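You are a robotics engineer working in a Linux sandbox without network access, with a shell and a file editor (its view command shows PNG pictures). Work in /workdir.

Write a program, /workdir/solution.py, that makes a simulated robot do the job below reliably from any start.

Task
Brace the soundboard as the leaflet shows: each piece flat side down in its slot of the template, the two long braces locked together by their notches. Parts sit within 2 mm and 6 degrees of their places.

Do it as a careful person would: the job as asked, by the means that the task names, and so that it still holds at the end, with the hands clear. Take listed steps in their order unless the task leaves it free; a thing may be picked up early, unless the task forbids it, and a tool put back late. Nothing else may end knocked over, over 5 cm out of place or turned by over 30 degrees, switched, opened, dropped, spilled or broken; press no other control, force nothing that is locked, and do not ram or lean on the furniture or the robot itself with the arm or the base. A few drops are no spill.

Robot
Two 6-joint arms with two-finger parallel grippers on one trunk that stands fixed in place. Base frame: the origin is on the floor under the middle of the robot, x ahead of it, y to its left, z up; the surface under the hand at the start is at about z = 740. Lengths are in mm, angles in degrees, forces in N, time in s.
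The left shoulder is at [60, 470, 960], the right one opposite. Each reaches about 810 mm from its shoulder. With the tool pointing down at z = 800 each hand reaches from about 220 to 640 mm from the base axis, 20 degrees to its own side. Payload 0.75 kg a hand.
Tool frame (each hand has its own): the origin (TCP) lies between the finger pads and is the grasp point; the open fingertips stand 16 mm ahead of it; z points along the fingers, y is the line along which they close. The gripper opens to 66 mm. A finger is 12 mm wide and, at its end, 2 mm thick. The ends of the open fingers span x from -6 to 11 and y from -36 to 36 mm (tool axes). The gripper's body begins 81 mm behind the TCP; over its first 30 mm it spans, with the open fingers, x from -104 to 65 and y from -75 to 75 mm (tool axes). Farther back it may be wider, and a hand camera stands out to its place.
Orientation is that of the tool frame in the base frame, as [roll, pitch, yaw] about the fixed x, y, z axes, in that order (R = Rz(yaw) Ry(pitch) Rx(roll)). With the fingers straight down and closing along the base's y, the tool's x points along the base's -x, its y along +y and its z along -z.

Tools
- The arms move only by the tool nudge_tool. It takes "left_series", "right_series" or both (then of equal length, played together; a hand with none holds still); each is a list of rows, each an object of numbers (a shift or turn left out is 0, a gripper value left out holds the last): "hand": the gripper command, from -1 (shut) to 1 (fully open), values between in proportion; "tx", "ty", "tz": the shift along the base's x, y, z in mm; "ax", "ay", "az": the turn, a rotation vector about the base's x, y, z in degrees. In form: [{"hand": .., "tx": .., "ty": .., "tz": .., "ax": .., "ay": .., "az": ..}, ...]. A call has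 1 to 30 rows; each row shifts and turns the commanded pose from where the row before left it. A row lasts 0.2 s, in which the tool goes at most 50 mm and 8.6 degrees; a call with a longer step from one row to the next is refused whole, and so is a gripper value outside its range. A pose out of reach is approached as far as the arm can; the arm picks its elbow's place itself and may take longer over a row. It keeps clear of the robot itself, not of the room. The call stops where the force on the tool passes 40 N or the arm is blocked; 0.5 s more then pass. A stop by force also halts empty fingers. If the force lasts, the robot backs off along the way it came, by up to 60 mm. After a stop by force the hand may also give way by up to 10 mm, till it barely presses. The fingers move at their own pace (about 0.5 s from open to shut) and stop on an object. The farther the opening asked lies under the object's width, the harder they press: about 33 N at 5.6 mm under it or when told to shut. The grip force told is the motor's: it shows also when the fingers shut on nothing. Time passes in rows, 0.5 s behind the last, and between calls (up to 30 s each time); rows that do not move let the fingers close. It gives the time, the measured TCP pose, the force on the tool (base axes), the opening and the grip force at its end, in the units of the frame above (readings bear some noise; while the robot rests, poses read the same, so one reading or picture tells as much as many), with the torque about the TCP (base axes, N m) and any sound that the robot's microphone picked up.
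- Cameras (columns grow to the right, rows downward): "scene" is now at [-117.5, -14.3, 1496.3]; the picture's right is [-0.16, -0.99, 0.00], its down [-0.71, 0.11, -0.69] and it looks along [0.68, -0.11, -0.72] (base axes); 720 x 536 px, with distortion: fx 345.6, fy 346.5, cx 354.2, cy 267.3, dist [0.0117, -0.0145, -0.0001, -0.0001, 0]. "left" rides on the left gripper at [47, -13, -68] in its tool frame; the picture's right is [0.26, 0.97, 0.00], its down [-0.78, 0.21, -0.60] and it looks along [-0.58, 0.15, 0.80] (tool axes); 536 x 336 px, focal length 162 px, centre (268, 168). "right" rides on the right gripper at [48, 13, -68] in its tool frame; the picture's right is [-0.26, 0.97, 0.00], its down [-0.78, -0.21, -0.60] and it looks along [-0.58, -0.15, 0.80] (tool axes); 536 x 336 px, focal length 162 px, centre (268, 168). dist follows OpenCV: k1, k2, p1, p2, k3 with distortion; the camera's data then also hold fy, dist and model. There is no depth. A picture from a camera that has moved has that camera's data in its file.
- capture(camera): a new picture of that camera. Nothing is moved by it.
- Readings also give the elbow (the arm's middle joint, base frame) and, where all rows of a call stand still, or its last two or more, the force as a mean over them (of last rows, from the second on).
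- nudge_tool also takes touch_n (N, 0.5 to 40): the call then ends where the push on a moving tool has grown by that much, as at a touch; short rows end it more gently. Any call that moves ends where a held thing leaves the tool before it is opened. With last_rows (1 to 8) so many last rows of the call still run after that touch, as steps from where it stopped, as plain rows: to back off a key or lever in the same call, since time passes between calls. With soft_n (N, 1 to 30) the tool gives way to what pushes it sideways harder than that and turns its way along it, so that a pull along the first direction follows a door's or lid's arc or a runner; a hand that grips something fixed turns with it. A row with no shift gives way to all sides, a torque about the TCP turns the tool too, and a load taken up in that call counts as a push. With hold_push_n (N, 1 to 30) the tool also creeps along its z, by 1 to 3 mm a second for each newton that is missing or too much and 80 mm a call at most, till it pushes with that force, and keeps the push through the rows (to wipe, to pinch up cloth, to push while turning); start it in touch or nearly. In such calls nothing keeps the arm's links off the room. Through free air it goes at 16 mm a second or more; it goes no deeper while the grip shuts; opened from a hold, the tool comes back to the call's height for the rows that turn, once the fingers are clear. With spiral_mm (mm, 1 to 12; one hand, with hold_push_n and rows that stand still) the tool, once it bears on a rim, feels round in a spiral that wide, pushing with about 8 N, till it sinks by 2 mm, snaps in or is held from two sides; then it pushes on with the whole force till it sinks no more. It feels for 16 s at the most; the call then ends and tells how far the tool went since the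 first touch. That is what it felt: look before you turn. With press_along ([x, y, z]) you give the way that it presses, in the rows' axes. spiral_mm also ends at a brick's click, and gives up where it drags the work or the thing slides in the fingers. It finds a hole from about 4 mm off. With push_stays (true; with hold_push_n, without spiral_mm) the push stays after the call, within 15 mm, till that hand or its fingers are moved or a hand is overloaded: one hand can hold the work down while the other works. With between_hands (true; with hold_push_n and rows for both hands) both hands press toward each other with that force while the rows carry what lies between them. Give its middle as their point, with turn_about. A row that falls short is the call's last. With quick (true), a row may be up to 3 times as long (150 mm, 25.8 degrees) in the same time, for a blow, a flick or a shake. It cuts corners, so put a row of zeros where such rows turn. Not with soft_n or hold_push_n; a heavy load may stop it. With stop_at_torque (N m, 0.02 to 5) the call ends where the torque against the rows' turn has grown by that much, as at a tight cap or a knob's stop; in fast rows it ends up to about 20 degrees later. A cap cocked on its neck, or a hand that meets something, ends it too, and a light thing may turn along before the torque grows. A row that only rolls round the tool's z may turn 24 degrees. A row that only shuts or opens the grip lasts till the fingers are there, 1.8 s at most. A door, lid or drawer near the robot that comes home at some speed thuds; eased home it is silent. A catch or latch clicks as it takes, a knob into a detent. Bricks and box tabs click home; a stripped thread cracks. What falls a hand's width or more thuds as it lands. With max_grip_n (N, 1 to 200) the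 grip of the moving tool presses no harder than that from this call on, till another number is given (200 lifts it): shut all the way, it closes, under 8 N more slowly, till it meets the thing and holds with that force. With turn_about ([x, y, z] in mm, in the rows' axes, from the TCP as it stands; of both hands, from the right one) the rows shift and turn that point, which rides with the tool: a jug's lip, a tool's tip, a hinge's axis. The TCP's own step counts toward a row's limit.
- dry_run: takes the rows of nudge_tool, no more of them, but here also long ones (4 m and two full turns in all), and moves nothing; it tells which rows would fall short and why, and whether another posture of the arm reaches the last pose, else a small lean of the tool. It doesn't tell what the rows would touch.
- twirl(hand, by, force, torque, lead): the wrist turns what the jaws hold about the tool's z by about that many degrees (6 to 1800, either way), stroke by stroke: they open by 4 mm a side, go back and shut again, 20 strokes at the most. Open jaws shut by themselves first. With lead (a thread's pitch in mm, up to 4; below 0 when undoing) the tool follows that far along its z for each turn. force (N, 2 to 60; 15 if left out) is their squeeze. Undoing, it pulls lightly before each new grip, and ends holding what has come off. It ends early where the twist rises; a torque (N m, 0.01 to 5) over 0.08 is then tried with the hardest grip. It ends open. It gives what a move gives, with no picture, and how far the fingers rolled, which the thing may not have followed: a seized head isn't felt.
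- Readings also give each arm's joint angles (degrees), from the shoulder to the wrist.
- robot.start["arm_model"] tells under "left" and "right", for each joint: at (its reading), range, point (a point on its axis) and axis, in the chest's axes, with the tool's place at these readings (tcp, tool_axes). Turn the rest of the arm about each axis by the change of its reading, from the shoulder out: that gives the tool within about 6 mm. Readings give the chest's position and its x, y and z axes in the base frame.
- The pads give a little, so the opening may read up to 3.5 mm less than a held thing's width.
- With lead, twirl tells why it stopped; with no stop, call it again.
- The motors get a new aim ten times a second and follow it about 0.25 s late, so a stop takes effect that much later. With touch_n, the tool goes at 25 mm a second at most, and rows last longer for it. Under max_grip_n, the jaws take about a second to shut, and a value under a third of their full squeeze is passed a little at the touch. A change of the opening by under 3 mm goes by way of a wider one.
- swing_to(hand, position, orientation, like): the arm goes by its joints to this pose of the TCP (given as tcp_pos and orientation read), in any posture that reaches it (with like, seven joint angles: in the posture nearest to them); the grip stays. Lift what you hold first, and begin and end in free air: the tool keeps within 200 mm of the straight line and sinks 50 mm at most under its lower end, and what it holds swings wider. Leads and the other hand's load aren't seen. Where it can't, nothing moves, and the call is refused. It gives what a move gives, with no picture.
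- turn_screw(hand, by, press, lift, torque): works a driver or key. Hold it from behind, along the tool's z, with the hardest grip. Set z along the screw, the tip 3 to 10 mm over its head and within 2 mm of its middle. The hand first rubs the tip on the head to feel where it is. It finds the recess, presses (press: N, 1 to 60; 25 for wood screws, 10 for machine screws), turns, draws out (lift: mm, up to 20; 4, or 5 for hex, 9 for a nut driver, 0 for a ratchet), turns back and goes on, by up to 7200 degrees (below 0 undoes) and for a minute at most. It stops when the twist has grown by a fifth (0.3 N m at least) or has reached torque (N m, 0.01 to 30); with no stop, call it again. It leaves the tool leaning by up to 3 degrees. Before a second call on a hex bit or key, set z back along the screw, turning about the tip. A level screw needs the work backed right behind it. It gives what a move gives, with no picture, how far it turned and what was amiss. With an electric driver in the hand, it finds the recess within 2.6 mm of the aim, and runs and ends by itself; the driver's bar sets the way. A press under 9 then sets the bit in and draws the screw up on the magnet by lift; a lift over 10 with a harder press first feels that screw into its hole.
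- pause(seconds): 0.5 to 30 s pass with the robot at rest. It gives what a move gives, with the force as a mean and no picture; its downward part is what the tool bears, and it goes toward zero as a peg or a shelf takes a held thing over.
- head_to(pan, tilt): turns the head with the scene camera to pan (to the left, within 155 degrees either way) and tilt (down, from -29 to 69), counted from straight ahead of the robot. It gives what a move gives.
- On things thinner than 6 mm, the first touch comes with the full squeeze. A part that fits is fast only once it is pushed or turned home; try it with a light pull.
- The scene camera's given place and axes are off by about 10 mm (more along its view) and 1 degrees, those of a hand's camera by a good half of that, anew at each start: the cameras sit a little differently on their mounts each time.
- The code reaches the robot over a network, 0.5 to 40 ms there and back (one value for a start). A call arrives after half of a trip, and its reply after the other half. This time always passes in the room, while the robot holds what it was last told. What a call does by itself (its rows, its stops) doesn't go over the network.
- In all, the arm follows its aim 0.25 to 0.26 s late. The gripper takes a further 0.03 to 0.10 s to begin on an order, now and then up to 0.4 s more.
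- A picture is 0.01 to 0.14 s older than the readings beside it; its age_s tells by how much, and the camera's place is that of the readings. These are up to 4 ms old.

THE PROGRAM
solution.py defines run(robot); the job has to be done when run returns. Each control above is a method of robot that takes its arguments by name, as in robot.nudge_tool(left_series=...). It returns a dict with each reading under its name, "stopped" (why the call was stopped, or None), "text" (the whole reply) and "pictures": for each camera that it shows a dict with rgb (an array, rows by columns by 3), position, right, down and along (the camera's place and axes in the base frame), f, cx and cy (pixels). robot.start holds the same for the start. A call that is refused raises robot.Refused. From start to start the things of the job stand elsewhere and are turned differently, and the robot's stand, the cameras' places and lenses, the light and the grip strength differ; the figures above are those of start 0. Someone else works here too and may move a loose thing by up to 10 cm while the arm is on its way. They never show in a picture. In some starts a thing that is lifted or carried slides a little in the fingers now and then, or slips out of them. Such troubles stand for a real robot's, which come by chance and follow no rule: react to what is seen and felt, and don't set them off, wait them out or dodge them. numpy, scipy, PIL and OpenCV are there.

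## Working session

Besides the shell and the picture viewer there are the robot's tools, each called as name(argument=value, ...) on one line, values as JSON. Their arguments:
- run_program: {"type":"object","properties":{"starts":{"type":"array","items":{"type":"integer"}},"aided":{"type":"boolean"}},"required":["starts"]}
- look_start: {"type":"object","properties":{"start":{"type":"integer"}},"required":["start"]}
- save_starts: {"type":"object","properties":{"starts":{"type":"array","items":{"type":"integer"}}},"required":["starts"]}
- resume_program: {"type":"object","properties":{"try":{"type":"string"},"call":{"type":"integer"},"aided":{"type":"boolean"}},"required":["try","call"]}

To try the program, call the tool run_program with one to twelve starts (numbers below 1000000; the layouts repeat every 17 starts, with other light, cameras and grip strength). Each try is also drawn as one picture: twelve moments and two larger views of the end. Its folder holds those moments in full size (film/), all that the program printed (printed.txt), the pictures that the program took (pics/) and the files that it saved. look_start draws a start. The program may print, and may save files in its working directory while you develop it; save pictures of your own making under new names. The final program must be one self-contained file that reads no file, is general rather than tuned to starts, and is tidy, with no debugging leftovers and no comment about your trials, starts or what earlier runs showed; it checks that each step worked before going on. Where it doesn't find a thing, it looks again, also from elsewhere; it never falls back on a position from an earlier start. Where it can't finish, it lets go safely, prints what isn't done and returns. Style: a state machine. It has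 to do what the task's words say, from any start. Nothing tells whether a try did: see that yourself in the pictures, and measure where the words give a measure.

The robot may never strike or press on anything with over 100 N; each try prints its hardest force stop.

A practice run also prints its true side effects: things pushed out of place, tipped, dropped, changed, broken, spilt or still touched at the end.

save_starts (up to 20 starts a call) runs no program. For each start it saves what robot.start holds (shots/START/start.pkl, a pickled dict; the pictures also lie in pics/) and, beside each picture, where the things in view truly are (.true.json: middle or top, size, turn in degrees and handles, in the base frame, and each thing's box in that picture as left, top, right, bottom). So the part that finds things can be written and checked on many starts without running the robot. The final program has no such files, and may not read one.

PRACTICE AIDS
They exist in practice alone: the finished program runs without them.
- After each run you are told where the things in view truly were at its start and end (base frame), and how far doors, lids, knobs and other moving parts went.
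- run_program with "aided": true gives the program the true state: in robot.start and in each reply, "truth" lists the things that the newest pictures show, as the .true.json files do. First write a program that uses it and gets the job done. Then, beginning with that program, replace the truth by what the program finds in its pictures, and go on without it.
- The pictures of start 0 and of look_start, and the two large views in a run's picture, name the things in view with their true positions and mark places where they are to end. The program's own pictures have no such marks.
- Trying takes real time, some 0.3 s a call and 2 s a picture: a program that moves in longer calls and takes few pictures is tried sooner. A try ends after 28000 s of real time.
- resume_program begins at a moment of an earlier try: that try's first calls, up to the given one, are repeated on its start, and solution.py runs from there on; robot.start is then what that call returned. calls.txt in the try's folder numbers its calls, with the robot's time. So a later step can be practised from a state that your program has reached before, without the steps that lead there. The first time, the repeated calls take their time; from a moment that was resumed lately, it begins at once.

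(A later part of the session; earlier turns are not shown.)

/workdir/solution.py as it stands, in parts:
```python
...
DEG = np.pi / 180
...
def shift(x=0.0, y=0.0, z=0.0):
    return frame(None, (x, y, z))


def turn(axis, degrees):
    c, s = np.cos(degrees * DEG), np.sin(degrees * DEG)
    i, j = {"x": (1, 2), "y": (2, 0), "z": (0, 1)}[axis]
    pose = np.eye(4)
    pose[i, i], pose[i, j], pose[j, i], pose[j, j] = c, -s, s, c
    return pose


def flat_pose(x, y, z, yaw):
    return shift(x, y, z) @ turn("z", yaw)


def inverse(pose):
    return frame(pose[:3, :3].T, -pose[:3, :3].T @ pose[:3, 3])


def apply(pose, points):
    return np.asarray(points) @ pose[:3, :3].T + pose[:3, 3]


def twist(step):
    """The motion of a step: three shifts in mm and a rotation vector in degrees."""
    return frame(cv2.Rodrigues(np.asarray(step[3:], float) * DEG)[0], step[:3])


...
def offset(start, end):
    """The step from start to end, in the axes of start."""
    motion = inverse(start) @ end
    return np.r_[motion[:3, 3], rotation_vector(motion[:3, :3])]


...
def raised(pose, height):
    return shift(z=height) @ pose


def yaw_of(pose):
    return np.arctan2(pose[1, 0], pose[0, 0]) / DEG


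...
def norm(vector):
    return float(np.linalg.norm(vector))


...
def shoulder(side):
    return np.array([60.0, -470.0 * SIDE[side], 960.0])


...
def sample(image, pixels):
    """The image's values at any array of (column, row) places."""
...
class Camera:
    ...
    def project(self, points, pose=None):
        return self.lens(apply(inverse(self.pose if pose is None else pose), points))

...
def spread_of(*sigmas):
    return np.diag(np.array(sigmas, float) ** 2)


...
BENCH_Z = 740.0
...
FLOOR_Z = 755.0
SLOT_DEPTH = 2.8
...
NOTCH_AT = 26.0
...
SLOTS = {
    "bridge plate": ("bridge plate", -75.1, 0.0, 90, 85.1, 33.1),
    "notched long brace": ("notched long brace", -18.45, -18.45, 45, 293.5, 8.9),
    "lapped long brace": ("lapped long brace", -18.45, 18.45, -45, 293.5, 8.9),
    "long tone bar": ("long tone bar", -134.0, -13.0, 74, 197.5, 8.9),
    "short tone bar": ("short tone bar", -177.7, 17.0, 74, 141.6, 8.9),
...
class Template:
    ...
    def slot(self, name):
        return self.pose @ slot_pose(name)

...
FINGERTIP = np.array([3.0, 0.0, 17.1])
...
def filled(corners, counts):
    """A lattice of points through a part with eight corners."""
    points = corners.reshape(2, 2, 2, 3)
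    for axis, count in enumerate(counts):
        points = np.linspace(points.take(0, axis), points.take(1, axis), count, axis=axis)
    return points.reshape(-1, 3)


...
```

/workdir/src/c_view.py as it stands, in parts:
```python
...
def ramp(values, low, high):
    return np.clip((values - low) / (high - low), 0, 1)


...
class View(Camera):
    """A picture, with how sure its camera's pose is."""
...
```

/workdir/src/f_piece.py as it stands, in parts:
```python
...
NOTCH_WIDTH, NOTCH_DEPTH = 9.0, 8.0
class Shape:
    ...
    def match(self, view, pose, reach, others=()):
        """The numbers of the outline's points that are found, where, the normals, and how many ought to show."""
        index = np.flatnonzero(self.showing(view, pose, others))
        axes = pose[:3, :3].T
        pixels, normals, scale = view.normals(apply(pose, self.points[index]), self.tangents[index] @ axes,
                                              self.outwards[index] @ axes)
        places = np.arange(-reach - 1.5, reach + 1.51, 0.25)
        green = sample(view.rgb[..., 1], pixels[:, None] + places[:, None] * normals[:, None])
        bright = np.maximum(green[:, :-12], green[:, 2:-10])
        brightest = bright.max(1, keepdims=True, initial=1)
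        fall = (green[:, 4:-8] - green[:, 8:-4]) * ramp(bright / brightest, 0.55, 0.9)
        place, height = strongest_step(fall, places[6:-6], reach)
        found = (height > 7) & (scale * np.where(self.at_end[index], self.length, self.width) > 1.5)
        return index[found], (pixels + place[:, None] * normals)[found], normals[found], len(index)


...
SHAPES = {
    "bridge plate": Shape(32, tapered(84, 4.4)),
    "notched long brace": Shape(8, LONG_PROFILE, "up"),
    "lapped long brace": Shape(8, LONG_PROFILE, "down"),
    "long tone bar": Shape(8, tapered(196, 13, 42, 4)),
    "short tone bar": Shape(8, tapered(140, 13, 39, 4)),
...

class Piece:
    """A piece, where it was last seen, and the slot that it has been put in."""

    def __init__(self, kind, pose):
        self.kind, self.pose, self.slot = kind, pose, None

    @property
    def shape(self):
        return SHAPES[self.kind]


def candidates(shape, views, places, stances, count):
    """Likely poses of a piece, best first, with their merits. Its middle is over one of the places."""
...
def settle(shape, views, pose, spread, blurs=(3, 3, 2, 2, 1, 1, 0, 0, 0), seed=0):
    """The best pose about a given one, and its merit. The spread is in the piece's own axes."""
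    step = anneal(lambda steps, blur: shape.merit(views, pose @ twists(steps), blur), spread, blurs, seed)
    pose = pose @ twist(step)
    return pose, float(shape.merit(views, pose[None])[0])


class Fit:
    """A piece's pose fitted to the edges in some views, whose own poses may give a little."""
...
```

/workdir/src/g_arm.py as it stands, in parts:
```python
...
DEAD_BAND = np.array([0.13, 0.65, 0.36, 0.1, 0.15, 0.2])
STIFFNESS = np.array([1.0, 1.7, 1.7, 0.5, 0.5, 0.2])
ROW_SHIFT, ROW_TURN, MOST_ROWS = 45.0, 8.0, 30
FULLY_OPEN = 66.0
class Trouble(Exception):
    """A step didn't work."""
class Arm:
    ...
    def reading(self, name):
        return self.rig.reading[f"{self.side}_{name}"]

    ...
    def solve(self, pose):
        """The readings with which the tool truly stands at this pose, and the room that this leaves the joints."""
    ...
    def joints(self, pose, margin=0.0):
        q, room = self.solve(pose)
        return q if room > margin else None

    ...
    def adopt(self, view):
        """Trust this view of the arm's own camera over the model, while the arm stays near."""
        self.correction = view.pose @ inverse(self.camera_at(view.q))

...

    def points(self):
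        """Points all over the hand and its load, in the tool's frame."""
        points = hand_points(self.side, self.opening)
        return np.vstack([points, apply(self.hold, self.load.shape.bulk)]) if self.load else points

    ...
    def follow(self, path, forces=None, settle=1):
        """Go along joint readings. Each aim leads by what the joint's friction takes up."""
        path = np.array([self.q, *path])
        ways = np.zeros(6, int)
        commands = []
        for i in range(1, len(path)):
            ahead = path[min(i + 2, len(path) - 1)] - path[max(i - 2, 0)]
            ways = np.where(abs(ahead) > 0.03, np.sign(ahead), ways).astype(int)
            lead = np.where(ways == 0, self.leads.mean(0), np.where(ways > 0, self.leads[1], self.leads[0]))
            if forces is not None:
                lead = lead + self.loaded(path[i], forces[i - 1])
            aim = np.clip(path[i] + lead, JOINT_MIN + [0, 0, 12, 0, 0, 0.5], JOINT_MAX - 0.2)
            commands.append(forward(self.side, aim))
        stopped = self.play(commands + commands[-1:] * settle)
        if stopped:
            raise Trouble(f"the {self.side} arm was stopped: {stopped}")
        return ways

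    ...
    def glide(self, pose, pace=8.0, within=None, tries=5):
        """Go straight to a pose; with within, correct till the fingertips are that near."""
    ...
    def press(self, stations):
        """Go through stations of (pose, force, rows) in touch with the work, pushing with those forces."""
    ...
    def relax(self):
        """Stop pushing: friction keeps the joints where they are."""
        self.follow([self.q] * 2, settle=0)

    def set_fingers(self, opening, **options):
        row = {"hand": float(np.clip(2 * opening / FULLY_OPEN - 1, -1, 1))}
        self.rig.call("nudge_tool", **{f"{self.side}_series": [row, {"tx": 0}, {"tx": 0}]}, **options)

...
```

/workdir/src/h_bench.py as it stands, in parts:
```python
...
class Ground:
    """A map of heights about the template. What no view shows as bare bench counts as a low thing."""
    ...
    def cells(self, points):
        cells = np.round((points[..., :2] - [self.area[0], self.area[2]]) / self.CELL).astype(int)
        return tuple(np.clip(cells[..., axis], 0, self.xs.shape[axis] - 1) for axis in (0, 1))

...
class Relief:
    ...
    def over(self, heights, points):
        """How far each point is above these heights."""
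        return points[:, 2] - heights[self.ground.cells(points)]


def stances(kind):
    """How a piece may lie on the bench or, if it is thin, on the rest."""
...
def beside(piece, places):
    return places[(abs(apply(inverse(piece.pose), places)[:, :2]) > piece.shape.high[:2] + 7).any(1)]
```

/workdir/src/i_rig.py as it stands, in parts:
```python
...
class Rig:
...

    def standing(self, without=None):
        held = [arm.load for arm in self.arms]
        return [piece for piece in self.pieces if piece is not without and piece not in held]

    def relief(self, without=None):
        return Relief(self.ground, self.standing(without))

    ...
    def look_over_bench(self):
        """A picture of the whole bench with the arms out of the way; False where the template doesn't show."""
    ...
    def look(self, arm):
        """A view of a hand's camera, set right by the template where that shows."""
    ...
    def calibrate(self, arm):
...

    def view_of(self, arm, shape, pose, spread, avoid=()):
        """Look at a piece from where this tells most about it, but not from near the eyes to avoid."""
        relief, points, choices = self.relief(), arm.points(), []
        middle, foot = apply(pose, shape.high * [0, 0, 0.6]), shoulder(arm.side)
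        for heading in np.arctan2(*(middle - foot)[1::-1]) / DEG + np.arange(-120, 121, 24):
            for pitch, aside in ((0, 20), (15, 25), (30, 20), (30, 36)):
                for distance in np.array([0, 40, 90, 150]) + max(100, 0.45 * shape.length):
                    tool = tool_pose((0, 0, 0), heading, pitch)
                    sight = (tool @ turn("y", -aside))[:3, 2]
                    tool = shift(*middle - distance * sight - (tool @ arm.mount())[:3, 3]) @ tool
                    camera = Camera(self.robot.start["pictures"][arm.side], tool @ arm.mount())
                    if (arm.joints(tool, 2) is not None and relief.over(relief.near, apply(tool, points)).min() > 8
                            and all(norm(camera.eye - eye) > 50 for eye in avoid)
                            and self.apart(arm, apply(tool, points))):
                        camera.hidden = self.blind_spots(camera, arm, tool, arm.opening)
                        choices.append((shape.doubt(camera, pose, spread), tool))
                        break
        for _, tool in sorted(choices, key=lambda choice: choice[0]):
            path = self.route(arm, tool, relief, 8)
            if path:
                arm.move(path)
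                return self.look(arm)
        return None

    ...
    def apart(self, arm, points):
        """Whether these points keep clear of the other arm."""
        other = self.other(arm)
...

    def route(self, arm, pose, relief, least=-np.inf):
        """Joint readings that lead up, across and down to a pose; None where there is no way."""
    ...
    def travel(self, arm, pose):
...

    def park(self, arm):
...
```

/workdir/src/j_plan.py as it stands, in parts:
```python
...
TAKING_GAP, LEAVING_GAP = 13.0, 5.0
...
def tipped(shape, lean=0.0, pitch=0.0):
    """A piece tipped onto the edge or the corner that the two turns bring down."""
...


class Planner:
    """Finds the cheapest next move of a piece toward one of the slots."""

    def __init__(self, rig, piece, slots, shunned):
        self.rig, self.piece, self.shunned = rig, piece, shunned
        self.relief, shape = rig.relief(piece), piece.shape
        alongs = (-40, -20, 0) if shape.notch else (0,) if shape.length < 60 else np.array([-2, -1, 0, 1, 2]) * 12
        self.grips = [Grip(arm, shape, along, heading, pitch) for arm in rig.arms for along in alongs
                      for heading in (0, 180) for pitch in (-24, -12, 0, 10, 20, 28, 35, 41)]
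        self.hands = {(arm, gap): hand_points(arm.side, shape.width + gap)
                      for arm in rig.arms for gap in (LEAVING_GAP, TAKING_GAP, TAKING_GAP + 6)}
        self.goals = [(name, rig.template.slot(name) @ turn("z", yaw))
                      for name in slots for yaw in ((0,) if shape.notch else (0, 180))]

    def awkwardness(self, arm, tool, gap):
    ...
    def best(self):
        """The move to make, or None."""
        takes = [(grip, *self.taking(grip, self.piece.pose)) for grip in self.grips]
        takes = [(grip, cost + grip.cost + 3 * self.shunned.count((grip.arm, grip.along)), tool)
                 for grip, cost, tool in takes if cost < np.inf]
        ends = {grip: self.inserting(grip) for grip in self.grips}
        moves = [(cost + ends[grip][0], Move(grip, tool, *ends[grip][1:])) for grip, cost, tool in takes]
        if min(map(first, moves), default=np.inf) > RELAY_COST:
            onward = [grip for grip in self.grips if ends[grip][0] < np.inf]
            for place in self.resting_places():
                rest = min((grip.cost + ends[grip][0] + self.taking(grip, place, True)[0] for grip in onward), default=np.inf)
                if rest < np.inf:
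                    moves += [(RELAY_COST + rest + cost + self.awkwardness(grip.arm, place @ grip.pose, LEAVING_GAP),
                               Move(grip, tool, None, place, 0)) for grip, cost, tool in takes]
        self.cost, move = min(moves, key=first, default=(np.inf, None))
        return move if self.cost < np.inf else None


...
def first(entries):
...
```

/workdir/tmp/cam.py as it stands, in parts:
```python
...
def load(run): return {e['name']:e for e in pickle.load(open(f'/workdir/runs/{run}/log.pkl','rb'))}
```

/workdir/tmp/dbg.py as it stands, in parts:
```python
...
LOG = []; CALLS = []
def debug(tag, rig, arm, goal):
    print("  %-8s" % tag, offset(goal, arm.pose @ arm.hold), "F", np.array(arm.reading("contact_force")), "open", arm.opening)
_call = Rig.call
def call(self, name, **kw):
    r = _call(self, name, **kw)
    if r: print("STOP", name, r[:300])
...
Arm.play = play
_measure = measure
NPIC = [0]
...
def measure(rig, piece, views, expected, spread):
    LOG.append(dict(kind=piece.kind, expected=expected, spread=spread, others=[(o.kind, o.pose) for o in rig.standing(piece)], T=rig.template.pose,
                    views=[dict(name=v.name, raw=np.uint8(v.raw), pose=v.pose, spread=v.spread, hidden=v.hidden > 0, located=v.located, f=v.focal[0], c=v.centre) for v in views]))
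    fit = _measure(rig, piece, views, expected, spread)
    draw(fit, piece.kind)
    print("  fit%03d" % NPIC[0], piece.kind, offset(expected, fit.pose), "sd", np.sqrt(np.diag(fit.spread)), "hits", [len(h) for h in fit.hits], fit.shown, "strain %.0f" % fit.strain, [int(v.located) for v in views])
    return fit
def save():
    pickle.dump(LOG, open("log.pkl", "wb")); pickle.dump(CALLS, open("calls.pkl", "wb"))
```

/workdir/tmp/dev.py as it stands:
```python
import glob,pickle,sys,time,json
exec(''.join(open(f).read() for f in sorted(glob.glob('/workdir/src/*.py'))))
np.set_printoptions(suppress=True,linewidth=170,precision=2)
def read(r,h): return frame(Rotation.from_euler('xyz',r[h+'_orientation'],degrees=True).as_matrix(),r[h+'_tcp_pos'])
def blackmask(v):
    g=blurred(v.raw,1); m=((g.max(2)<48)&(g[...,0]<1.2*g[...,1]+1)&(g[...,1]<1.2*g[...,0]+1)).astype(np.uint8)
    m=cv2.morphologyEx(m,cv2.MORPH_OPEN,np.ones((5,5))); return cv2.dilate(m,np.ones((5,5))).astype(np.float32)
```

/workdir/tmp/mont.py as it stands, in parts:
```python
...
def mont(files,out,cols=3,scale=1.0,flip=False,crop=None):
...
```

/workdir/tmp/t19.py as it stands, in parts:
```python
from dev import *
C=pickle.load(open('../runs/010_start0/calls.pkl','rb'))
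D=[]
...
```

```bash
cd /workdir; python - <<'EOF'
p='src/g_arm.py'; s=open(p).read()
s=s.replace("STIFFNESS = np.array([1.0, 1.7, 1.7, 0.5, 0.5, 0.2])","STIFFNESS = np.array([1.4, 3.5, 3.5, 0.8, 1.2, 0.2])")
s=s.replace('''            lead = np.where(ways == 0, self.leads.mean(0), np.where(ways > 0, self.leads[1], self.leads[0]))
''','''            if forces is not None and ahead[1] > -0.6:
                ways[1] = 1
            lead = np.where(ways == 0, self.leads.mean(0), np.where(ways > 0, self.leads[1], self.leads[0]))
''')
s=s.replace('''    def points(self):''','''    def grips(self, shape):
        return abs(self.opening - shape.width + 1.2) < 2.8

    def points(self):''')
open(p,'w').write(s)

p='src/f_piece.py'; s=open(p).read()
s=s.replace('''class Piece:''','''def notch_contrast(view, pose, up):
    """How far the colour changes where a long brace would have its notch, on top or below."""
    side = np.sign(apply(inverse(pose), view.eye)[1])
    along = NOTCH_AT + np.arange(-15, 15.1)
    points = np.c_[along, np.tile([-2 * side, 16] if up else [4 * side, 2.5], (len(along), 1))]
    colours = np.log(sample(view.rgb, view.project(apply(pose, points))) + 5)
    return max(min(norm(colours[i - 2:i + 3].mean(0) - colours[i + k - 2:i + k + 3].mean(0)) for k in (-8, 8))
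               for i in range(11, 20))


class Piece:''')
s=s.replace('''        self.kind, self.pose, self.slot = kind, pose, None
''','''        self.kind, self.pose, self.slot = kind, pose, None
        self.views = []
''')
open(p,'w').write(s)

p='src/i_rig.py'; s=open(p).read()
s=s.replace('''    def view_of(self, arm, shape, pose, spread, avoid=()):
        """Look at a piece from where this tells most about it, but not from near the eyes to avoid."""''','''    def view_of(self, arm, shape, pose, spread, suits=lambda eye: True):
        """Look at a piece from the place that tells most about it, among those that suit; None if there is none."""''')
s=s.replace('''                    if (arm.joints(tool, 2) is not None and relief.over(relief.near, apply(tool, points)).min() > 8
                            and all(norm(camera.eye - eye) > 50 for eye in avoid)
                            and self.apart(arm, apply(tool, points))):''','''                    if (suits(camera.eye) and arm.joints(tool, 2) is not None and self.apart(arm, apply(tool, points))
                            and relief.over(relief.near, apply(tool, points)).min() > 14):''')
s=s.replace('''    def standing(self''','''    def nearest(self, point):
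        return min(self.arms, key=lambda arm: norm(point - shoulder(arm.side)))

    def standing(self''')
s=s.replace("path = self.route(arm, tool, relief, 8)","path = self.route(arm, tool, relief)")
open(p,'w').write(s)
EOF
cat > src/k_skill.py <<'EOF'
# ----------------------------------------------------------------------------
# Finding out exactly how a piece lies
# ----------------------------------------------------------------------------

LYING = spread_of(4, 4, 0.7, 1, 0.3, 4)
ANYHOW = spread_of(4, 4, 4, 8, 5, 5)
IN_HAND = spread_of(3, 0.4, 1.5, 1.5, 3, 0.5)
IN_SLOT = spread_of(2, 2, 2, 4, 2, 2)


class Lost(Trouble):
    """A piece isn't where it was thought to be."""


def measure(rig, piece, views, expected, spread):
    """The piece's pose by these views, searched for about the expected one."""
    shape = piece.shape
    others = [(other.shape, other.pose) for other in rig.standing(piece) if norm((other.pose - expected)[:3, 3]) < 300]
    fit = Fit(shape, views, expected, expected, spread, others)
    for seed in range(2):
        if fit.share > 0.85:
            break
        start = settle(shape, views, expected, spread * (1 + 2 * seed), seed=seed)[0]
        fit = max(fit, Fit(shape, views, start, expected, spread, others), key=lambda each: each.share)
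    return fit


def sure(fit, piece):
    if fit.share < 0.55:
        raise Lost(f"the {piece.kind} doesn't show where it should be")
    return fit


def views_round(rig, shape, pose, count):
    """Views of a place from several sides."""
    arm, views = rig.nearest(pose[:3, 3]), []
    for _ in range(count):
        view = rig.view_of(arm, shape, pose, ANYHOW, lambda eye: all(norm(eye - other.eye) > 70 for other in views))
        views += [view] if view else []
    return views


def hunt(rig, kind, places, yaw=0.0):
    """Look closely for a piece over these places, however it may lie; None if it isn't there."""
    shape = SHAPES[kind]
    views = views_round(rig, shape, flat_pose(*places.mean(0), yaw), 3)
    piece, fits = Piece(kind, None), []
    for pose, _ in candidates(shape, views + [rig.scene], places, stances(kind), 4) if views else []:
        fits.append(measure(rig, piece, views, pose, ANYHOW))
    fit = max(fits, key=lambda each: each.share, default=None)
    if not fit or fit.share < 0.7:
        return None
    piece.pose, piece.views = fit.pose, views
    return piece


def examine(rig, piece):
    """Look closely at a piece that stands upright; of a long brace, find which one it is and which way it lies."""
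    def from_the_side(eye):
        x, y, z = apply(inverse(piece.pose), eye)
        return not piece.shape.notch or abs(y) > max(0.6 * z, 1.2 * abs(x))

    view = rig.view_of(rig.nearest(piece.pose[:3, 3]), piece.shape, piece.pose, LYING, from_the_side)
    if not view:
        raise Lost(f"the {piece.kind} can't be looked at")
    fits = [measure(rig, piece, [view], piece.pose @ turn("z", yaw), LYING) for yaw in ((0, 180) if piece.shape.notch else (0,))]
    piece.pose, piece.views = sure(max(fits, key=lambda each: each.share), piece).pose, [view]
    if piece.shape.notch:
        up = notch_contrast(view, piece.pose, True) > notch_contrast(view, piece.pose, False)
        kind = "notched long brace" if up else "lapped long brace"
        for other in rig.pieces:
            if other.kind == kind and not other.slot:
                other.kind = piece.kind
        piece.kind = kind


def inspect(rig, arm, watch):
    """Measure how the piece lies in the hand: by the hand's camera and, with watch, by the other hand's too."""
    piece = arm.load
    own = rig.look(arm)
    arm.adopt(own)
    expected = piece.pose = arm.pose @ arm.hold
    fit = measure(rig, piece, [own], expected, IN_HAND)
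    view = watch and watch(fit)
    if view:
        fit = measure(rig, piece, [own, view], expected, IN_HAND)
    arm.adopt(sure(fit, piece).views[0])
    piece.pose, arm.hold = fit.pose, inverse(arm.pose) @ fit.pose


def misfit(shape, pose, goal):
    """How far a piece is from a goal: the largest shift along it and across it, and the height of its highest corner."""
    corners = shape.corners[::2]
    miss = apply(inverse(goal) @ pose, corners) - corners
    return abs(miss[:, 0]).max(), abs(miss[:, 1]).max(), miss[:, 2].max()


# ----------------------------------------------------------------------------
# Handling a piece
# ----------------------------------------------------------------------------

DOWN = np.array([0, 0, -1.0])


def take(rig, piece, move):
    arm, shape = move.grip.arm, piece.shape
    rig.park(rig.other(arm))
    rig.travel(arm, raised(piece.pose @ move.taking, 30))
    fit = sure(measure(rig, piece, piece.views + [rig.look(arm)], piece.pose, ANYHOW if shape.thin else LYING), piece)
    arm.adopt(fit.views[-1])
    piece.pose, piece.views = fit.pose, []
    tool = piece.pose @ move.taking
    arm.set_fingers(shape.width + TAKING_GAP)
    arm.glide(raised(tool, 16), within=1.2)
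    arm.glide(tool, pace=4, within=1.0, tries=3)
    debug("grasp", rig, arm, tool)
    arm.relax()
    arm.set_fingers(0)
    if not arm.grips(shape):
        raise Lost(f"the fingers missed the {piece.kind}")
    seen = offset(move.taking, inverse(piece.pose) @ arm.pose)
    arm.load, arm.hold = piece, inverse(move.grip.pose @ twist(seen * [1, 0, 1, 0, 1, 0]))
    arm.glide(raised(arm.pose, 15), pace=4)


def let_go(rig, arm):
    piece = arm.load
    arm.relax()
    piece.pose = arm.pose @ arm.hold
    arm.set_fingers(piece.shape.width + LEAVING_GAP)
    arm.load = None
    arm.glide(raised(arm.pose, 22), pace=3)
    arm.set_fingers(FULLY_OPEN)


def set_down(rig, move):
    arm = move.grip.arm
    rig.travel(arm, raised(move.goal, 10) @ inverse(arm.hold))
    inspect(rig, arm, None)
    tool = move.goal @ inverse(arm.hold)
    arm.glide(raised(tool, 4), pace=3, within=1.5)
    arm.press([(tool, 3 * DOWN, 6), (tool, 3 * DOWN, 2)])
    debug("down", rig, arm, move.goal)
    let_go(rig, arm)


class Insertion:
    """Dips a corner of a piece into its slot, pushes it into the slot's corner, and lays the piece flat."""

    def __init__(self, rig, move, attempt):
        self.rig, self.arm, self.goal, self.last_lean = rig, move.grip.arm, move.goal, move.lean
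        self.shape = shape = self.arm.load.shape
        dip = 8.0 if shape.notch == "down" else np.arctan(1.3 / (shape.width - 1.6)) / DEG
        leans = [np.sign(move.lean) * max(dip, abs(move.lean))] if move.lean else [dip, -dip]
        ways = [(lean, self.tilt(end)) for lean in leans for end in (1, -1)]
        room = {way: self.arm.solve(self.tool(*way))[1] for way in ways}
        ways.sort(key=lambda way: -room[way])
        self.lean, self.pitch = ways[attempt % max(1, sum(value > 2 for value in room.values()))]
        self.along, self.across = np.sign(self.pitch) * self.goal[:3, 0], -np.sign(self.lean) * self.goal[:3, 1]

    def tilt(self, end):
        """The pitch that brings this end down: for a thin piece, far enough to keep the fingers off the template."""
        x, _, z = apply(inverse(self.arm.hold), FINGERTIP)
        if self.shape.thin:
            return end * (5.5 - np.clip(z, -2, 2)) / (self.shape.length / 2 - end * x) / DEG
        return end * (0.01 if self.shape.notch == "down" else 2) / self.shape.length / DEG

    def tool(self, lean, pitch, inward=(0, 0), height=0.0):
        at = shift(-np.sign(pitch) * inward[0], np.sign(lean) * inward[1], height)
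        return self.goal @ at @ tipped(self.shape, lean, pitch) @ inverse(self.arm.hold)

    def tipped_at(self, inward, height):
        return self.tool(self.lean, self.pitch, inward, height)

    def hover(self, inward, height):
        rig, arm = self.rig, self.arm
        rig.travel(arm, self.tipped_at(inward, height + 7))
        inspect(rig, arm, lambda fit: rig.view_of(rig.other(arm), self.shape, fit.pose, fit.spread))
        arm.glide(self.tipped_at(inward, height + 3), pace=3, within=0.9 if inward[0] else 0.6)
        debug("hover", rig, arm, self.goal)

    def into_corner(self):
        self.hover((2, 2), SLOT_DEPTH)
        self.arm.press([(self.tipped_at((2, 2), 1.5), 3.5 * DOWN, 7),
                        (self.tipped_at((0, 2), 1.5), 3.5 * DOWN + 4 * self.along, 6),
                        (self.tipped_at((0, 0), 0.5), 3.5 * DOWN + 2 * self.along + 4 * self.across, 7)])
        debug("corner", self.rig, self.arm, self.goal)

    def over_notch(self):
        """Lead the lapped brace into the other's notch, and feel along for its own."""
        self.hover((0, 1.5), 2 * NOTCH_DEPTH)
        self.arm.press([(self.tipped_at((0, 1.5), 14.5), 3 * DOWN, 6),
                        (self.tipped_at((0, 0.5), 13), 3 * DOWN + 3 * self.across, 5),
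                        (self.tipped_at((0, 0.5), 6), 3 * DOWN + 2 * self.across, 6)])
        for way in (1, -1, 2, -2, 3, -3):
            debug("notch", self.rig, self.arm, self.goal)
            if self.height() < 5.5:
                break
            self.arm.press([(self.tipped_at((0, 0.5), 6), 3 * DOWN + self.across, 1),
                            (self.tipped_at((-way, 0.5), 6), 3 * DOWN + self.across + 1.5 * np.sign(way) * self.along, 8)])
        self.along = 0 * self.along
        self.arm.press([(self.tipped_at((0, 1), 1.5), 3.5 * DOWN, 5), (self.tipped_at((0, 0.5), 1), 3.5 * DOWN + 3 * self.across, 4)])
        debug("corner", self.rig, self.arm, self.goal)

    def height(self):
        return (inverse(self.goal) @ self.arm.pose @ self.arm.hold)[2, 3]

    def run(self):
        """Whether the piece is in far enough to be let go."""
        rig, arm, shape = self.rig, self.arm, self.shape
        self.over_notch() if shape.notch == "down" else self.into_corner()
        flat = self.tool(self.last_lean, 0.45 * self.pitch * shape.thin)
        arm.press([(self.tipped_at((0, 0), 0.5), 3.5 * DOWN + 2 * self.along + 4 * self.across, 1),
                   (flat, 5 * DOWN + self.along + 1.5 * self.across, 8), (flat, 6 * DOWN, 3)])
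        debug("flat", rig, arm, self.goal)
        arm.relax()
        inspect(rig, arm, lambda fit: rig.look(rig.other(arm)))
        debug("seen", rig, arm, self.goal)
        corners = apply(inverse(self.goal) @ arm.load.pose, shape.corners[::2])
        lows = np.sort(corners[:, 2])
        deep = lows[1] < 1.9 if shape.thin or self.last_lean else lows[-1] < 1.7
        return deep and max(misfit(shape, arm.load.pose, self.goal)[:2]) < 1.6 + abs(self.last_lean) / 15


EOF
cat > src/l_job.py <<'EOF'
# ----------------------------------------------------------------------------
# The job, as a state machine: each state does one step and names the next
# ----------------------------------------------------------------------------

MOST_SETBACKS = 10


class Job:
    def __init__(self, robot):
        self.rig = Rig(robot)
        self.piece = self.move = None
        self.setbacks, self.attempts, self.shunned = 0, 0, []

    def run(self):
        state = self.prepare
        while state:
            try:
                state = state()
            except Trouble as trouble:
                print(f"Setback: {trouble}")
                self.setbacks += 1
                if isinstance(trouble, Lost) and self.piece in self.rig.standing():
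                    self.rig.pieces.remove(self.piece)
                state = self.recover if self.setbacks < 2 * MOST_SETBACKS else None
        print("Not done: " + ", ".join(self.open_slots()) if self.open_slots() else "All pieces are in their slots.")

    def open_slots(self):
        return [name for name in SLOTS if all(piece.slot != name for piece in self.rig.pieces)]

    def loose(self, kind):
        return [piece for piece in self.rig.pieces if piece.kind == kind and not piece.slot]

    def unexplained(self):
        places = self.rig.ground.places()
        for piece in self.rig.pieces:
            places = beside(piece, places)
        return places

    def prepare(self):
        rig = self.rig
        if not rig.look_over_bench():
            raise Trouble("the template doesn't show")
        self.take_stock()
        for arm in rig.arms:
            rig.calibrate(arm)
            rig.park(arm)
        return self.survey

    def take_stock(self):
        missing = [kind for kind, *_ in SLOTS.values()]
        for piece in self.rig.pieces:
            missing.remove(piece.kind)
        self.rig.pieces += survey(self.rig.scene, missing, self.unexplained())

    def survey(self):
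        self.piece = None
        self.rig.look_over_bench()
        self.take_stock()
        return self.choose if self.open_slots() else None

    def choose(self):
        name = self.open_slots()[0]
        pieces = self.loose(SLOTS[name][0])
        if not pieces:
            return self.search
        self.piece = min(pieces, key=lambda piece: Planner(self.rig, piece, name, []).cost) if pieces[1:] else pieces[0]
        return self.examine

    def search(self):
        rig, kind = self.rig, SLOTS[self.open_slots()[0]][0]
        for places in heaps(self.unexplained()):
            self.piece = hunt(rig, kind, places)
            if self.piece:
                rig.pieces.append(self.piece)
                return self.plan
        raise Trouble(f"the {kind} isn't to be found")

    def examine(self):
        rig, piece = self.rig, self.piece
        if piece.shape.thin:
            places = rig.ground.points(BENCH_Z)[::2, ::2].reshape(-1, 3)
            near = np.linalg.norm(places[:, :2] - piece.pose[:2, 3], axis=1) < 28
            found = hunt(rig, piece.kind, places[near] + [0, 0, rig.ground.fixed[rig.ground.cells(piece.pose[:3, 3])] - BENCH_Z],
                         yaw_of(piece.pose), piece)
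            if not found:
                raise Lost(f"the {piece.kind} doesn't show where it should be")
        else:
            examine(rig, piece)
        return self.plan if piece.kind == SLOTS[self.open_slots()[0]][0] else self.choose

    def plan(self):
        self.move = Planner(self.rig, self.piece, self.open_slots()[0], self.shunned).move
        if not self.move:
            raise Trouble(f"no hand can bring the {self.piece.kind} to its slot")
        return self.take

    def take(self):
        self.shunned.append((self.move.grip.arm, self.move.grip.along))
        take(self.rig, self.piece, self.move)
        self.shunned.pop()
        self.attempts = 0
        return self.insert if self.move.slot else self.set_down

    def set_down(self):
        set_down(self.rig, self.move)
        return self.survey

    def insert(self):
        arm = self.move.grip.arm
        self.attempts += 1
        if not Insertion(self.rig, self.move, self.attempts - 1).run():
            raise Trouble(f"the {self.piece.kind} didn't go in")
        let_go(self.rig, arm)
        return self.check

    def check(self):
        rig, piece, move = self.rig, self.piece, self.move
        fit = sure(measure(rig, piece, [rig.look(arm) for arm in rig.arms], move.goal, IN_SLOT), piece)
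        piece.pose = fit.pose
        along, across, height = misfit(piece.shape, piece.pose, move.goal)
        debug_check(piece, move, along, across, height)
        if max(along, across) > 1.6 or height > 1.5:
            raise Trouble(f"the {piece.kind} isn't seated")
        piece.slot, piece.pose = move.slot, move.goal
        rig.template.filled.add(move.slot)
        self.setbacks, self.shunned = 0, []
        rig.park(rig.other(move.grip.arm))
        return self.survey

    def recover(self):
        rig = self.rig
        for arm in rig.arms:
            if arm.load and not arm.grips(arm.load.shape):
                rig.pieces.remove(arm.load)
                arm.load = None
            if not arm.load and arm.opening < FULLY_OPEN - 5:
                arm.set_fingers(arm.opening + 8)
            if arm.pose[2, 3] < FLOOR_Z + 45:
                arm.glide(raised(arm.pose, 22), pace=4)
            if not arm.load:
                arm.set_fingers(FULLY_OPEN)
        if self.setbacks > MOST_SETBACKS:
            return None
        if any(arm.load for arm in rig.arms):
            return self.insert if self.move.slot else self.set_down
        return self.survey if all(arm.fingertips for arm in rig.arms) else self.prepare


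def run(robot):
    Job(robot).run()
EOF
python - <<'EOF'
p='src/k_skill.py'; s=open(p).read()
s=s.replace("def hunt(rig, kind, places, yaw=0.0):","def hunt(rig, kind, places, yaw=0.0, piece=None):").replace("piece, fits = Piece(kind, None), []","piece, fits = piece or Piece(kind, None), []")
open(p,'w').write(s)
p='src/j_plan.py'; s=open(p).read()
s=s.replace("def __init__(self, rig, piece, slots, shunned):","def __init__(self, rig, piece, slot, shunned):")
s=s.replace('''        self.goals = [(name, rig.template.slot(name) @ turn("z", yaw))
                      for name in slots for yaw in ((0,) if shape.notch else (0, 180))]
''','''        self.goals = [(slot, rig.template.slot(slot) @ turn("z", yaw)) for yaw in ((0,) if shape.notch else (0, 180))]
        self.cost, self.move = self.best()
''')
s=s.replace('''        self.cost, move = min(moves, key=first, default=(np.inf, None))
        return move if self.cost < np.inf else None''','''        return min([(np.inf, None)] + moves, key=first)''')
open(p,'w').write(s)
p='src/h_bench.py'; s=open(p).read()
s+='''def heaps(places):
    """The places in clusters of a hand's size at most, the largest first."""
    places = places[(np.round(places[:, :2] / Ground.CELL) % 2 == 0).all(1)]
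    while len(places):
        tree = cKDTree(places)
        crowds = tree.query_ball_point(places, 20, return_length=True)
        if crowds.max() < 15:
            return
        middle = places[np.argmax(crowds * tree.query_ball_point(places, 80, return_length=True))]
        near = np.linalg.norm(places - middle, axis=1) < 110
        yield places[near]
        places = places[~near]


'''
open(p,'w').write(s)
p='tmp/dbg.py'; s=open(p).read()
s=s.replace('''def debug(tag, rig, arm, goal):
    print("  %-8s" % tag, offset(goal, arm.pose @ arm.hold), "F", np.array(arm.reading("contact_force")), "open", arm.opening)''','''def debug(tag, rig, arm, goal):
    print("  %-8s" % tag, offset(goal, arm.pose @ arm.hold if arm.load else arm.pose), "F", np.array(arm.reading("contact_force")), "open", arm.opening, "call", NCALL[0])
def debug_check(piece, move, *a):
    print("  CHECK", move.slot, np.array(a), offset(move.goal, piece.pose))
NCALL = [0]''')
s=s[:s.index("_call = Rig.call")]+'''class Spy:
    def __init__(self, robot): self._r = robot
    def __getattr__(self, name):
        v = getattr(self._r, name)
        if name in ("start", "Refused"): return v
        def f(**kw):
            NCALL[0] += 1; r = v(**kw)
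            if r.get("stopped"): print("STOP", NCALL[0], name, r["stopped"], "|", r["text"][:400])
            elif "sound" in r.get("text", "").lower() or "thud" in r.get("text", ""): print("SOUND", NCALL[0], [l for l in r["text"].split("\\n") if "sound" in l.lower() or "thud" in l])
            return r
        return f
'''+s[s.index("_measure = measure"):s.index("def save")]+'''_take = take
def take(rig, piece, move):
    g = move.grip
    print("TAKE", piece.kind, piece.pose[:3, 3].round(1), "yaw %.0f tilt %.0f" % (yaw_of(piece.pose), np.arccos(piece.pose[2, 2]) / DEG), g.arm.side, "along", g.along, "heading", g.heading, "pitch", g.pitch, "askew", offset(g.pose, move.taking)[3:].round(), "->", move.slot or move.goal[:3, 3].round(), "lean", move.lean, "call", NCALL[0], "t", rig.reading["clock"], "cpu %.0f wall %.0f" % (time.process_time(), time.time() - T0))
    return _take(rig, piece, move)
_nc = notch_contrast
def notch_contrast(view, pose, up):
    r = _nc(view, pose, up); print("  notch", up, round(r, 2)); return r
T0 = time.time()
def run(robot):
    try: Job(Spy(robot)).run()
    finally: pickle.dump(LOG, open("log.pkl", "wb")); print("cpu %.0f wall %.0f" % (time.process_time(), time.time() - T0))
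'''
s=s.replace('''"strain %.0f" % fit.strain''','''"share %.2f strain %.0f" % (fit.share, fit.strain)''')
open(p,'w').write(s)
EOF
cat > tmp/build.sh <<'EOF'
cd /workdir; cat src/*.py tmp/dbg.py > solution.py; python -c "import solution"
EOF
bash tmp/build.sh
```

```text
(no output)
```

run_program(starts=[3])

```text
start 3: the program ran to its end; ended at 225 s after 91 calls; force stops 0; side effects: sb plate is still touched; picture: runs/011_start3/film.png
truly, at the start (base frame, mm): notched long brace middle [508.0, 188.0, 748.0], turned 4.0 degrees; lapped long brace middle [500.0, 228.0, 748.0], turned 178.0 degrees; thick cross bar middle [467.0, -369.0, 748.0], turned 9.0 degrees; long tone bar middle [536.0, 292.0, 746.0], turned 2.0 degrees; short tone bar middle [392.0, 405.0, 746.0], turned 147.0 degrees; finger brace middle [709.0, -324.0, 745.0], turned 76.0 degrees; finger brace middle [651.0, -389.0, 745.0], turned 147.0 degrees; finger brace middle [653.0, -480.0, 745.0], turned -135.0 degrees; finger brace middle [604.0, -556.0, 745.0], turned 166.0 degrees; bridge plate middle [560.0, -474.0, 742.0], turned 179.0 degrees; flat neck brace middle [396.0, -493.0, 757.0], turned 11.0 degrees; ribbed rest middle [391.0, -463.0, 747.0], turned -79.0 degrees
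truly, at the end (base frame, mm): notched long brace middle [508.0, 188.0, 748.0], turned 4.0 degrees; lapped long brace middle [500.0, 228.0, 748.0], turned 178.0 degrees; thick cross bar middle [467.0, -369.0, 748.0], turned 9.0 degrees; long tone bar middle [536.0, 292.0, 746.0], turned 2.0 degrees; short tone bar middle [392.0, 405.0, 746.0], turned 147.0 degrees; finger brace middle [709.0, -324.0, 745.0], turned 76.0 degrees; finger brace middle [651.0, -389.0, 745.0], turned 147.0 degrees; bridge plate middle [502.0, -39.0, 786.0], turned 180.0 degrees; flat neck brace middle [396.0, -493.0, 757.0], turned 11.0 degrees; leaflet middle [823.0, 9.0, 873.0], turned -82.0 degrees; ribbed rest middle [391.0, -463.0, 747.0], turned -79.0 degrees
11, 113] [116, 111, 113] share 1.00 strain 1 [0, 0, 0]
  fit002 bridge plate [ 0.43  0.09  0.05  0.42 -0.22 -0.05] sd [1.01 0.78 0.65 0.32 0.22 0.2 ] hits [116, 111, 113] [116, 111, 113] share 1.00 strain 1 [0, 0, 0]
  fit003 bridge plate [-0.36 -0.05 -0.05 -0.15  0.45  0.01] sd [1.01 0.78 0.65 0.32 0.22 0.2 ] hits [116, 111, 113] [116, 111, 113] share 1.00 strain 1 [0, 0, 0]
  fit004 bridge plate [ 0.54  3.91 -6.34 29.98  0.78 -0.56] sd [1.01 0.78 0.65 0.32 0.22 0.2 ] hits [116, 111, 113] [116, 111, 113] share 1.00 strain 19 [0, 0, 0]
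TAKE bridge plate [ 562.4 -460.   738.5] yaw -1 tilt 0 right along 0 heading 0 pitch 10 askew [0. 0. 0.] -> bridge plate lean 0 call 49 t 155.2 cpu 24 wall 178
  fit005 bridge plate [ 0.05 -0.05 -0.18  0.   -0.04  0.  ] sd [0.88 0.67 0.56 0.29 0.19 0.16] hits [116, 111, 113, 116] [116, 111, 113, 116] share 1.00 strain 2 [0, 0, 0, 0]
  grasp    [-0.63 -0.89 -0.05  0.01 -0.17  0.14] F [ 6.3  0.  -2.8] open 45.0 call 61
  fit006 bridge plate [-1.06  0.03  0.9   0.27  0.46  0.13] sd [0.12 0.08 0.25 0.6  0.18 0.09] hits [83] [86] share 0.97 strain 1 [1]
  fit007 bridge plate [-1.07 -0.14 -0.49 -2.86  0.64  0.17] sd [0.09 0.08 0.12 0.55 0.14 0.09] hits [67, 67] [87, 87] share 0.77 strain 20 [1, 1]
  hover    [ 3.81  2.66 14.4   2.57 -5.33 -0.25] F [-3.6 -4.4 -0.2] open 30.7 call 74
  corner   [ 0.36 -0.14  5.28  2.3  -5.37  0.09] F [0.  2.6 6.4] open 30.7 call 75
  flat     [ 0.67 -0.06  4.1  -0.13 -2.76  0.01] F [-4.5 -3.4 11.3] open 30.7 call 76
  fit008 bridge plate [-1.32 -0.38 -0.42  2.4  -0.02 -0.1 ] sd [0.11 0.09 0.24 0.52 0.16 0.09] hits [88] [88] share 1.00 strain 4 [1]
  fit009 bridge plate [-1.85 -0.32 -0.42  2.53 -0.39  0.01] sd [0.16 0.08 0.13 0.35 0.13 0.09] hits [71, 86] [87, 86] share 0.91 strain 8 [1, 1]
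  seen     [ 0.39  0.01  4.01  2.55 -3.49  0.08] F [5.2 3.6 0.1] open 30.7 call 79
Setback: the bridge plate didn't go in
Setback: the right arm finds no way
Setback: the right arm finds no way
Setback: the right arm finds no way
Setback: the right arm finds no way
Setback: the right arm finds no way
Setback: the right arm finds no way
Setback: the right arm finds no way
Setback: the right arm finds no way
Setback: the right arm finds no way
Setback: the right arm finds no way
Not done: bridge plate, notched long brace, lapped long brace, long tone bar, short tone bar, far lower finger brace, near lower finger brace, far upper finger brace, near upper finger brace, flat neck brace, thick cross bar
cpu 26 wall 272
```

```bash
cd /workdir/tmp; cat > crop.py <<'EOF'
from dev import *
from mont import mont
def mkview(d):
    v=View(d['name'],dict(rgb=d['raw'],f=d['f'],cx=d['c'][0],cy=d['c'][1]),d['pose'],d['spread']); v.hidden=d['hidden'].astype(np.float32); v.located=d['located']; return v
def load(run): return pickle.load(open(f'/workdir/runs/{run}/log.pkl','rb'))
def show(e,fit=None,k=5,w=75,h=50,dots=True):
    V=[mkview(d) for d in e['views']]; sh=SHAPES[e['kind']]
    fit=fit or Fit(sh,V,e['expected'],e['expected'],e['spread']); out=[]
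    for v in fit.views:
        px=v.project(apply(fit.pose,sh.points)); c=np.clip(np.median(px,0),[w,h],v.size-[w,h]).astype(int); o=c-[w,h]
        im=cv2.resize(np.uint8(v.raw[o[1]:o[1]+2*h,o[0]:o[0]+2*w,::-1]),None,fx=k,fy=k,interpolation=cv2.INTER_CUBIC)
        if dots:
          for p in (px-o)*k: cv2.circle(im,(int(p[0]),int(p[1])),1,(255,0,0),-1)
        out.append(im[::-1,::-1].copy())
    return out
if __name__=='__main__':
    L=load(sys.argv[1]); mont(sum([show(L[int(i)-1]) for i in sys.argv[2:]],[]),'v.png',cols=2)
EOF
python crop.py 011_start3 7 9
```

```text
(no output)
```

View /workdir/tmp/v.png

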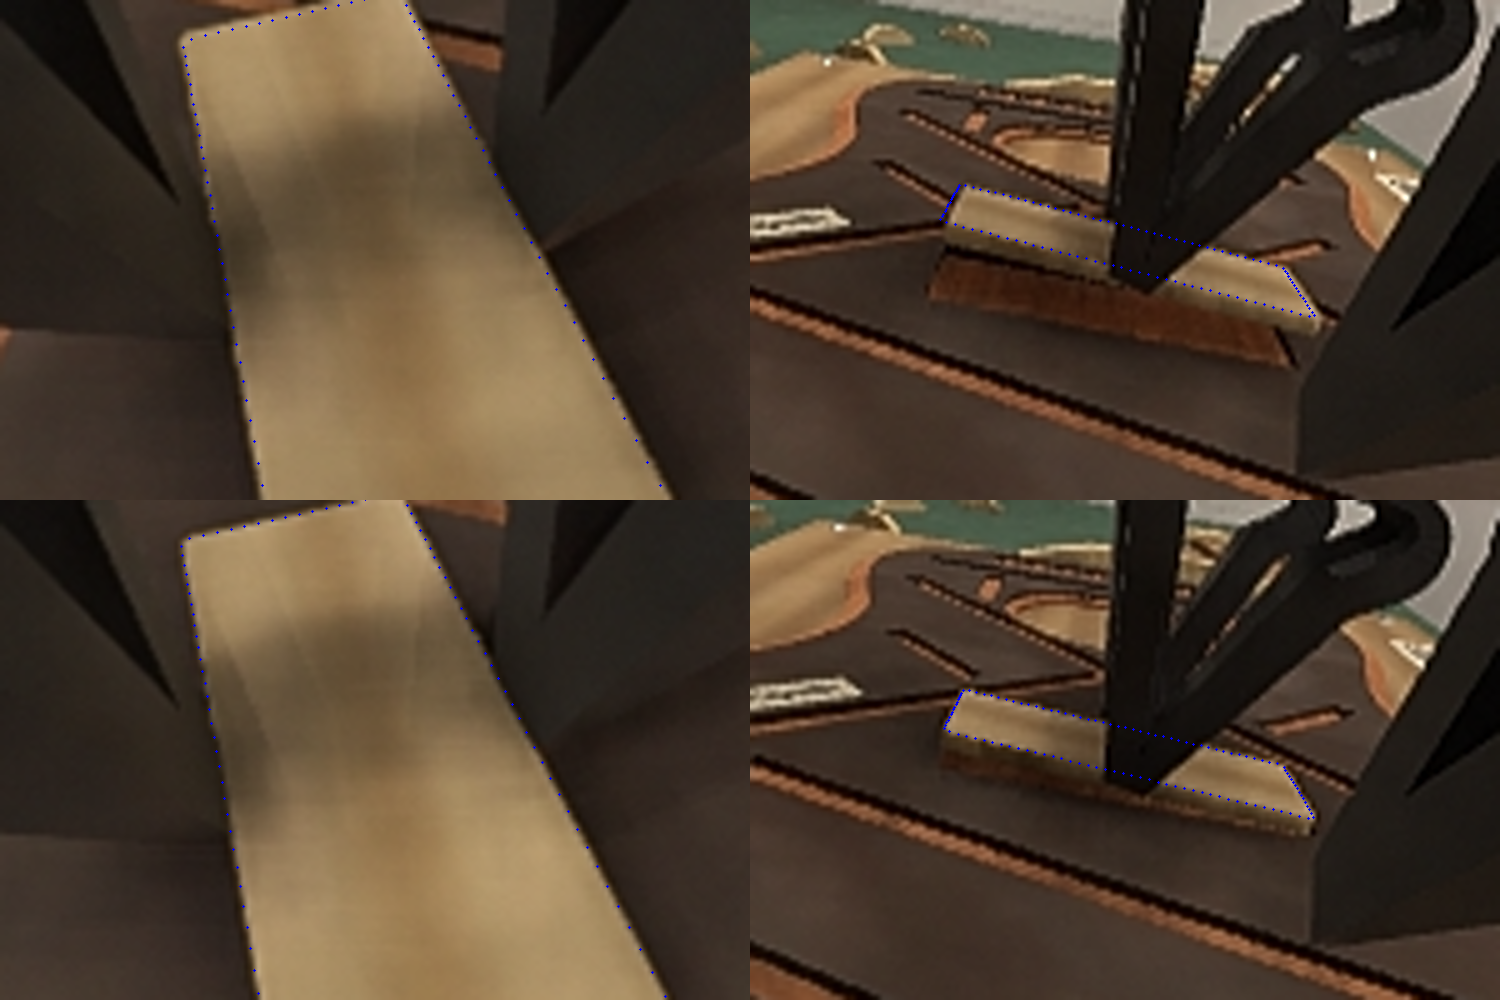

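```bash
cd /workdir/tmp; cat > t20.py <<'EOF'
from crop import *
import inspect as I
src=open('../src/f_piece.py').read()
L=load('011_start3')[4:]+load('010_start0')[:10]
for lo,hi,pw in ((.55,.9,1),(.7,.92,1),(.75,.95,1),(.65,.95,2),(.8,.97,1)):
    exec(src.replace("ramp(bright / brightest, 0.55, 0.9)",f"ramp(bright / brightest, {lo}, {hi})**{pw}"))
    out=[]
    for e in L:
        V=[mkview(d) for d in e['views']]; f=Fit(SHAPES[e['kind']],V,e['expected'],e['expected'],e['spread'])
        out.append('%.2f/%d/%.1f'%(f.share,f.strain,offset(e['expected'],f.pose)[3]))
    print(lo,hi,pw,*out)
EOF
python t20.py
```

```text
0.55 0.9 1 1.00/1/0.0 0.97/0/0.3 0.76/16/-0.6 1.00/3/2.4 0.91/7/2.5 0.97/0/-0.1 0.98/1/-0.1 1.00/0/-0.7 0.99/4/-1.2 1.00/2/-0.2 1.00/1/0.2 1.00/1/0.1 1.00/0/0.5 1.00/1/1.0 1.00/3/0.9
0.7 0.92 1 1.00/1/-0.0 0.98/0/0.2 0.77/15/-0.8 1.00/3/2.4 0.91/7/2.5 0.97/0/-0.0 0.98/1/-0.2 1.00/0/-0.7 0.99/3/-1.2 1.00/1/-0.3 1.00/1/0.2 1.00/1/0.1 1.00/0/0.5 1.00/1/1.0 1.00/3/0.9
0.75 0.95 1 1.00/2/-0.0 0.98/0/0.2 0.77/14/-0.6 1.00/4/2.5 0.91/7/2.6 0.97/0/-0.1 0.98/0/-0.2 1.00/0/-0.7 0.98/3/-1.2 0.98/1/-0.2 1.00/1/0.2 1.00/1/0.1 1.00/0/0.6 1.00/1/1.2 1.00/3/1.1
0.65 0.95 2 1.00/2/-0.0 0.98/0/0.2 0.77/14/-0.5 1.00/4/2.5 0.91/7/2.6 0.97/0/-0.1 0.98/0/-0.2 1.00/0/-0.7 0.99/3/-1.3 0.98/1/-0.3 1.00/1/0.2 1.00/1/0.1 1.00/0/0.6 0.99/2/1.3 1.00/3/1.1
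0.8 0.97 1 1.00/2/-0.1 0.98/0/0.3 0.77/13/-0.2 1.00/4/2.5 0.89/6/2.7 0.97/0/-0.1 1.00/2/-0.3 1.00/0/-0.8 0.99/2/-1.3 0.98/1/-0.2 1.00/2/0.3 1.00/2/0.2 1.00/0/0.7 0.99/2/1.4 1.00/3/1.2
```

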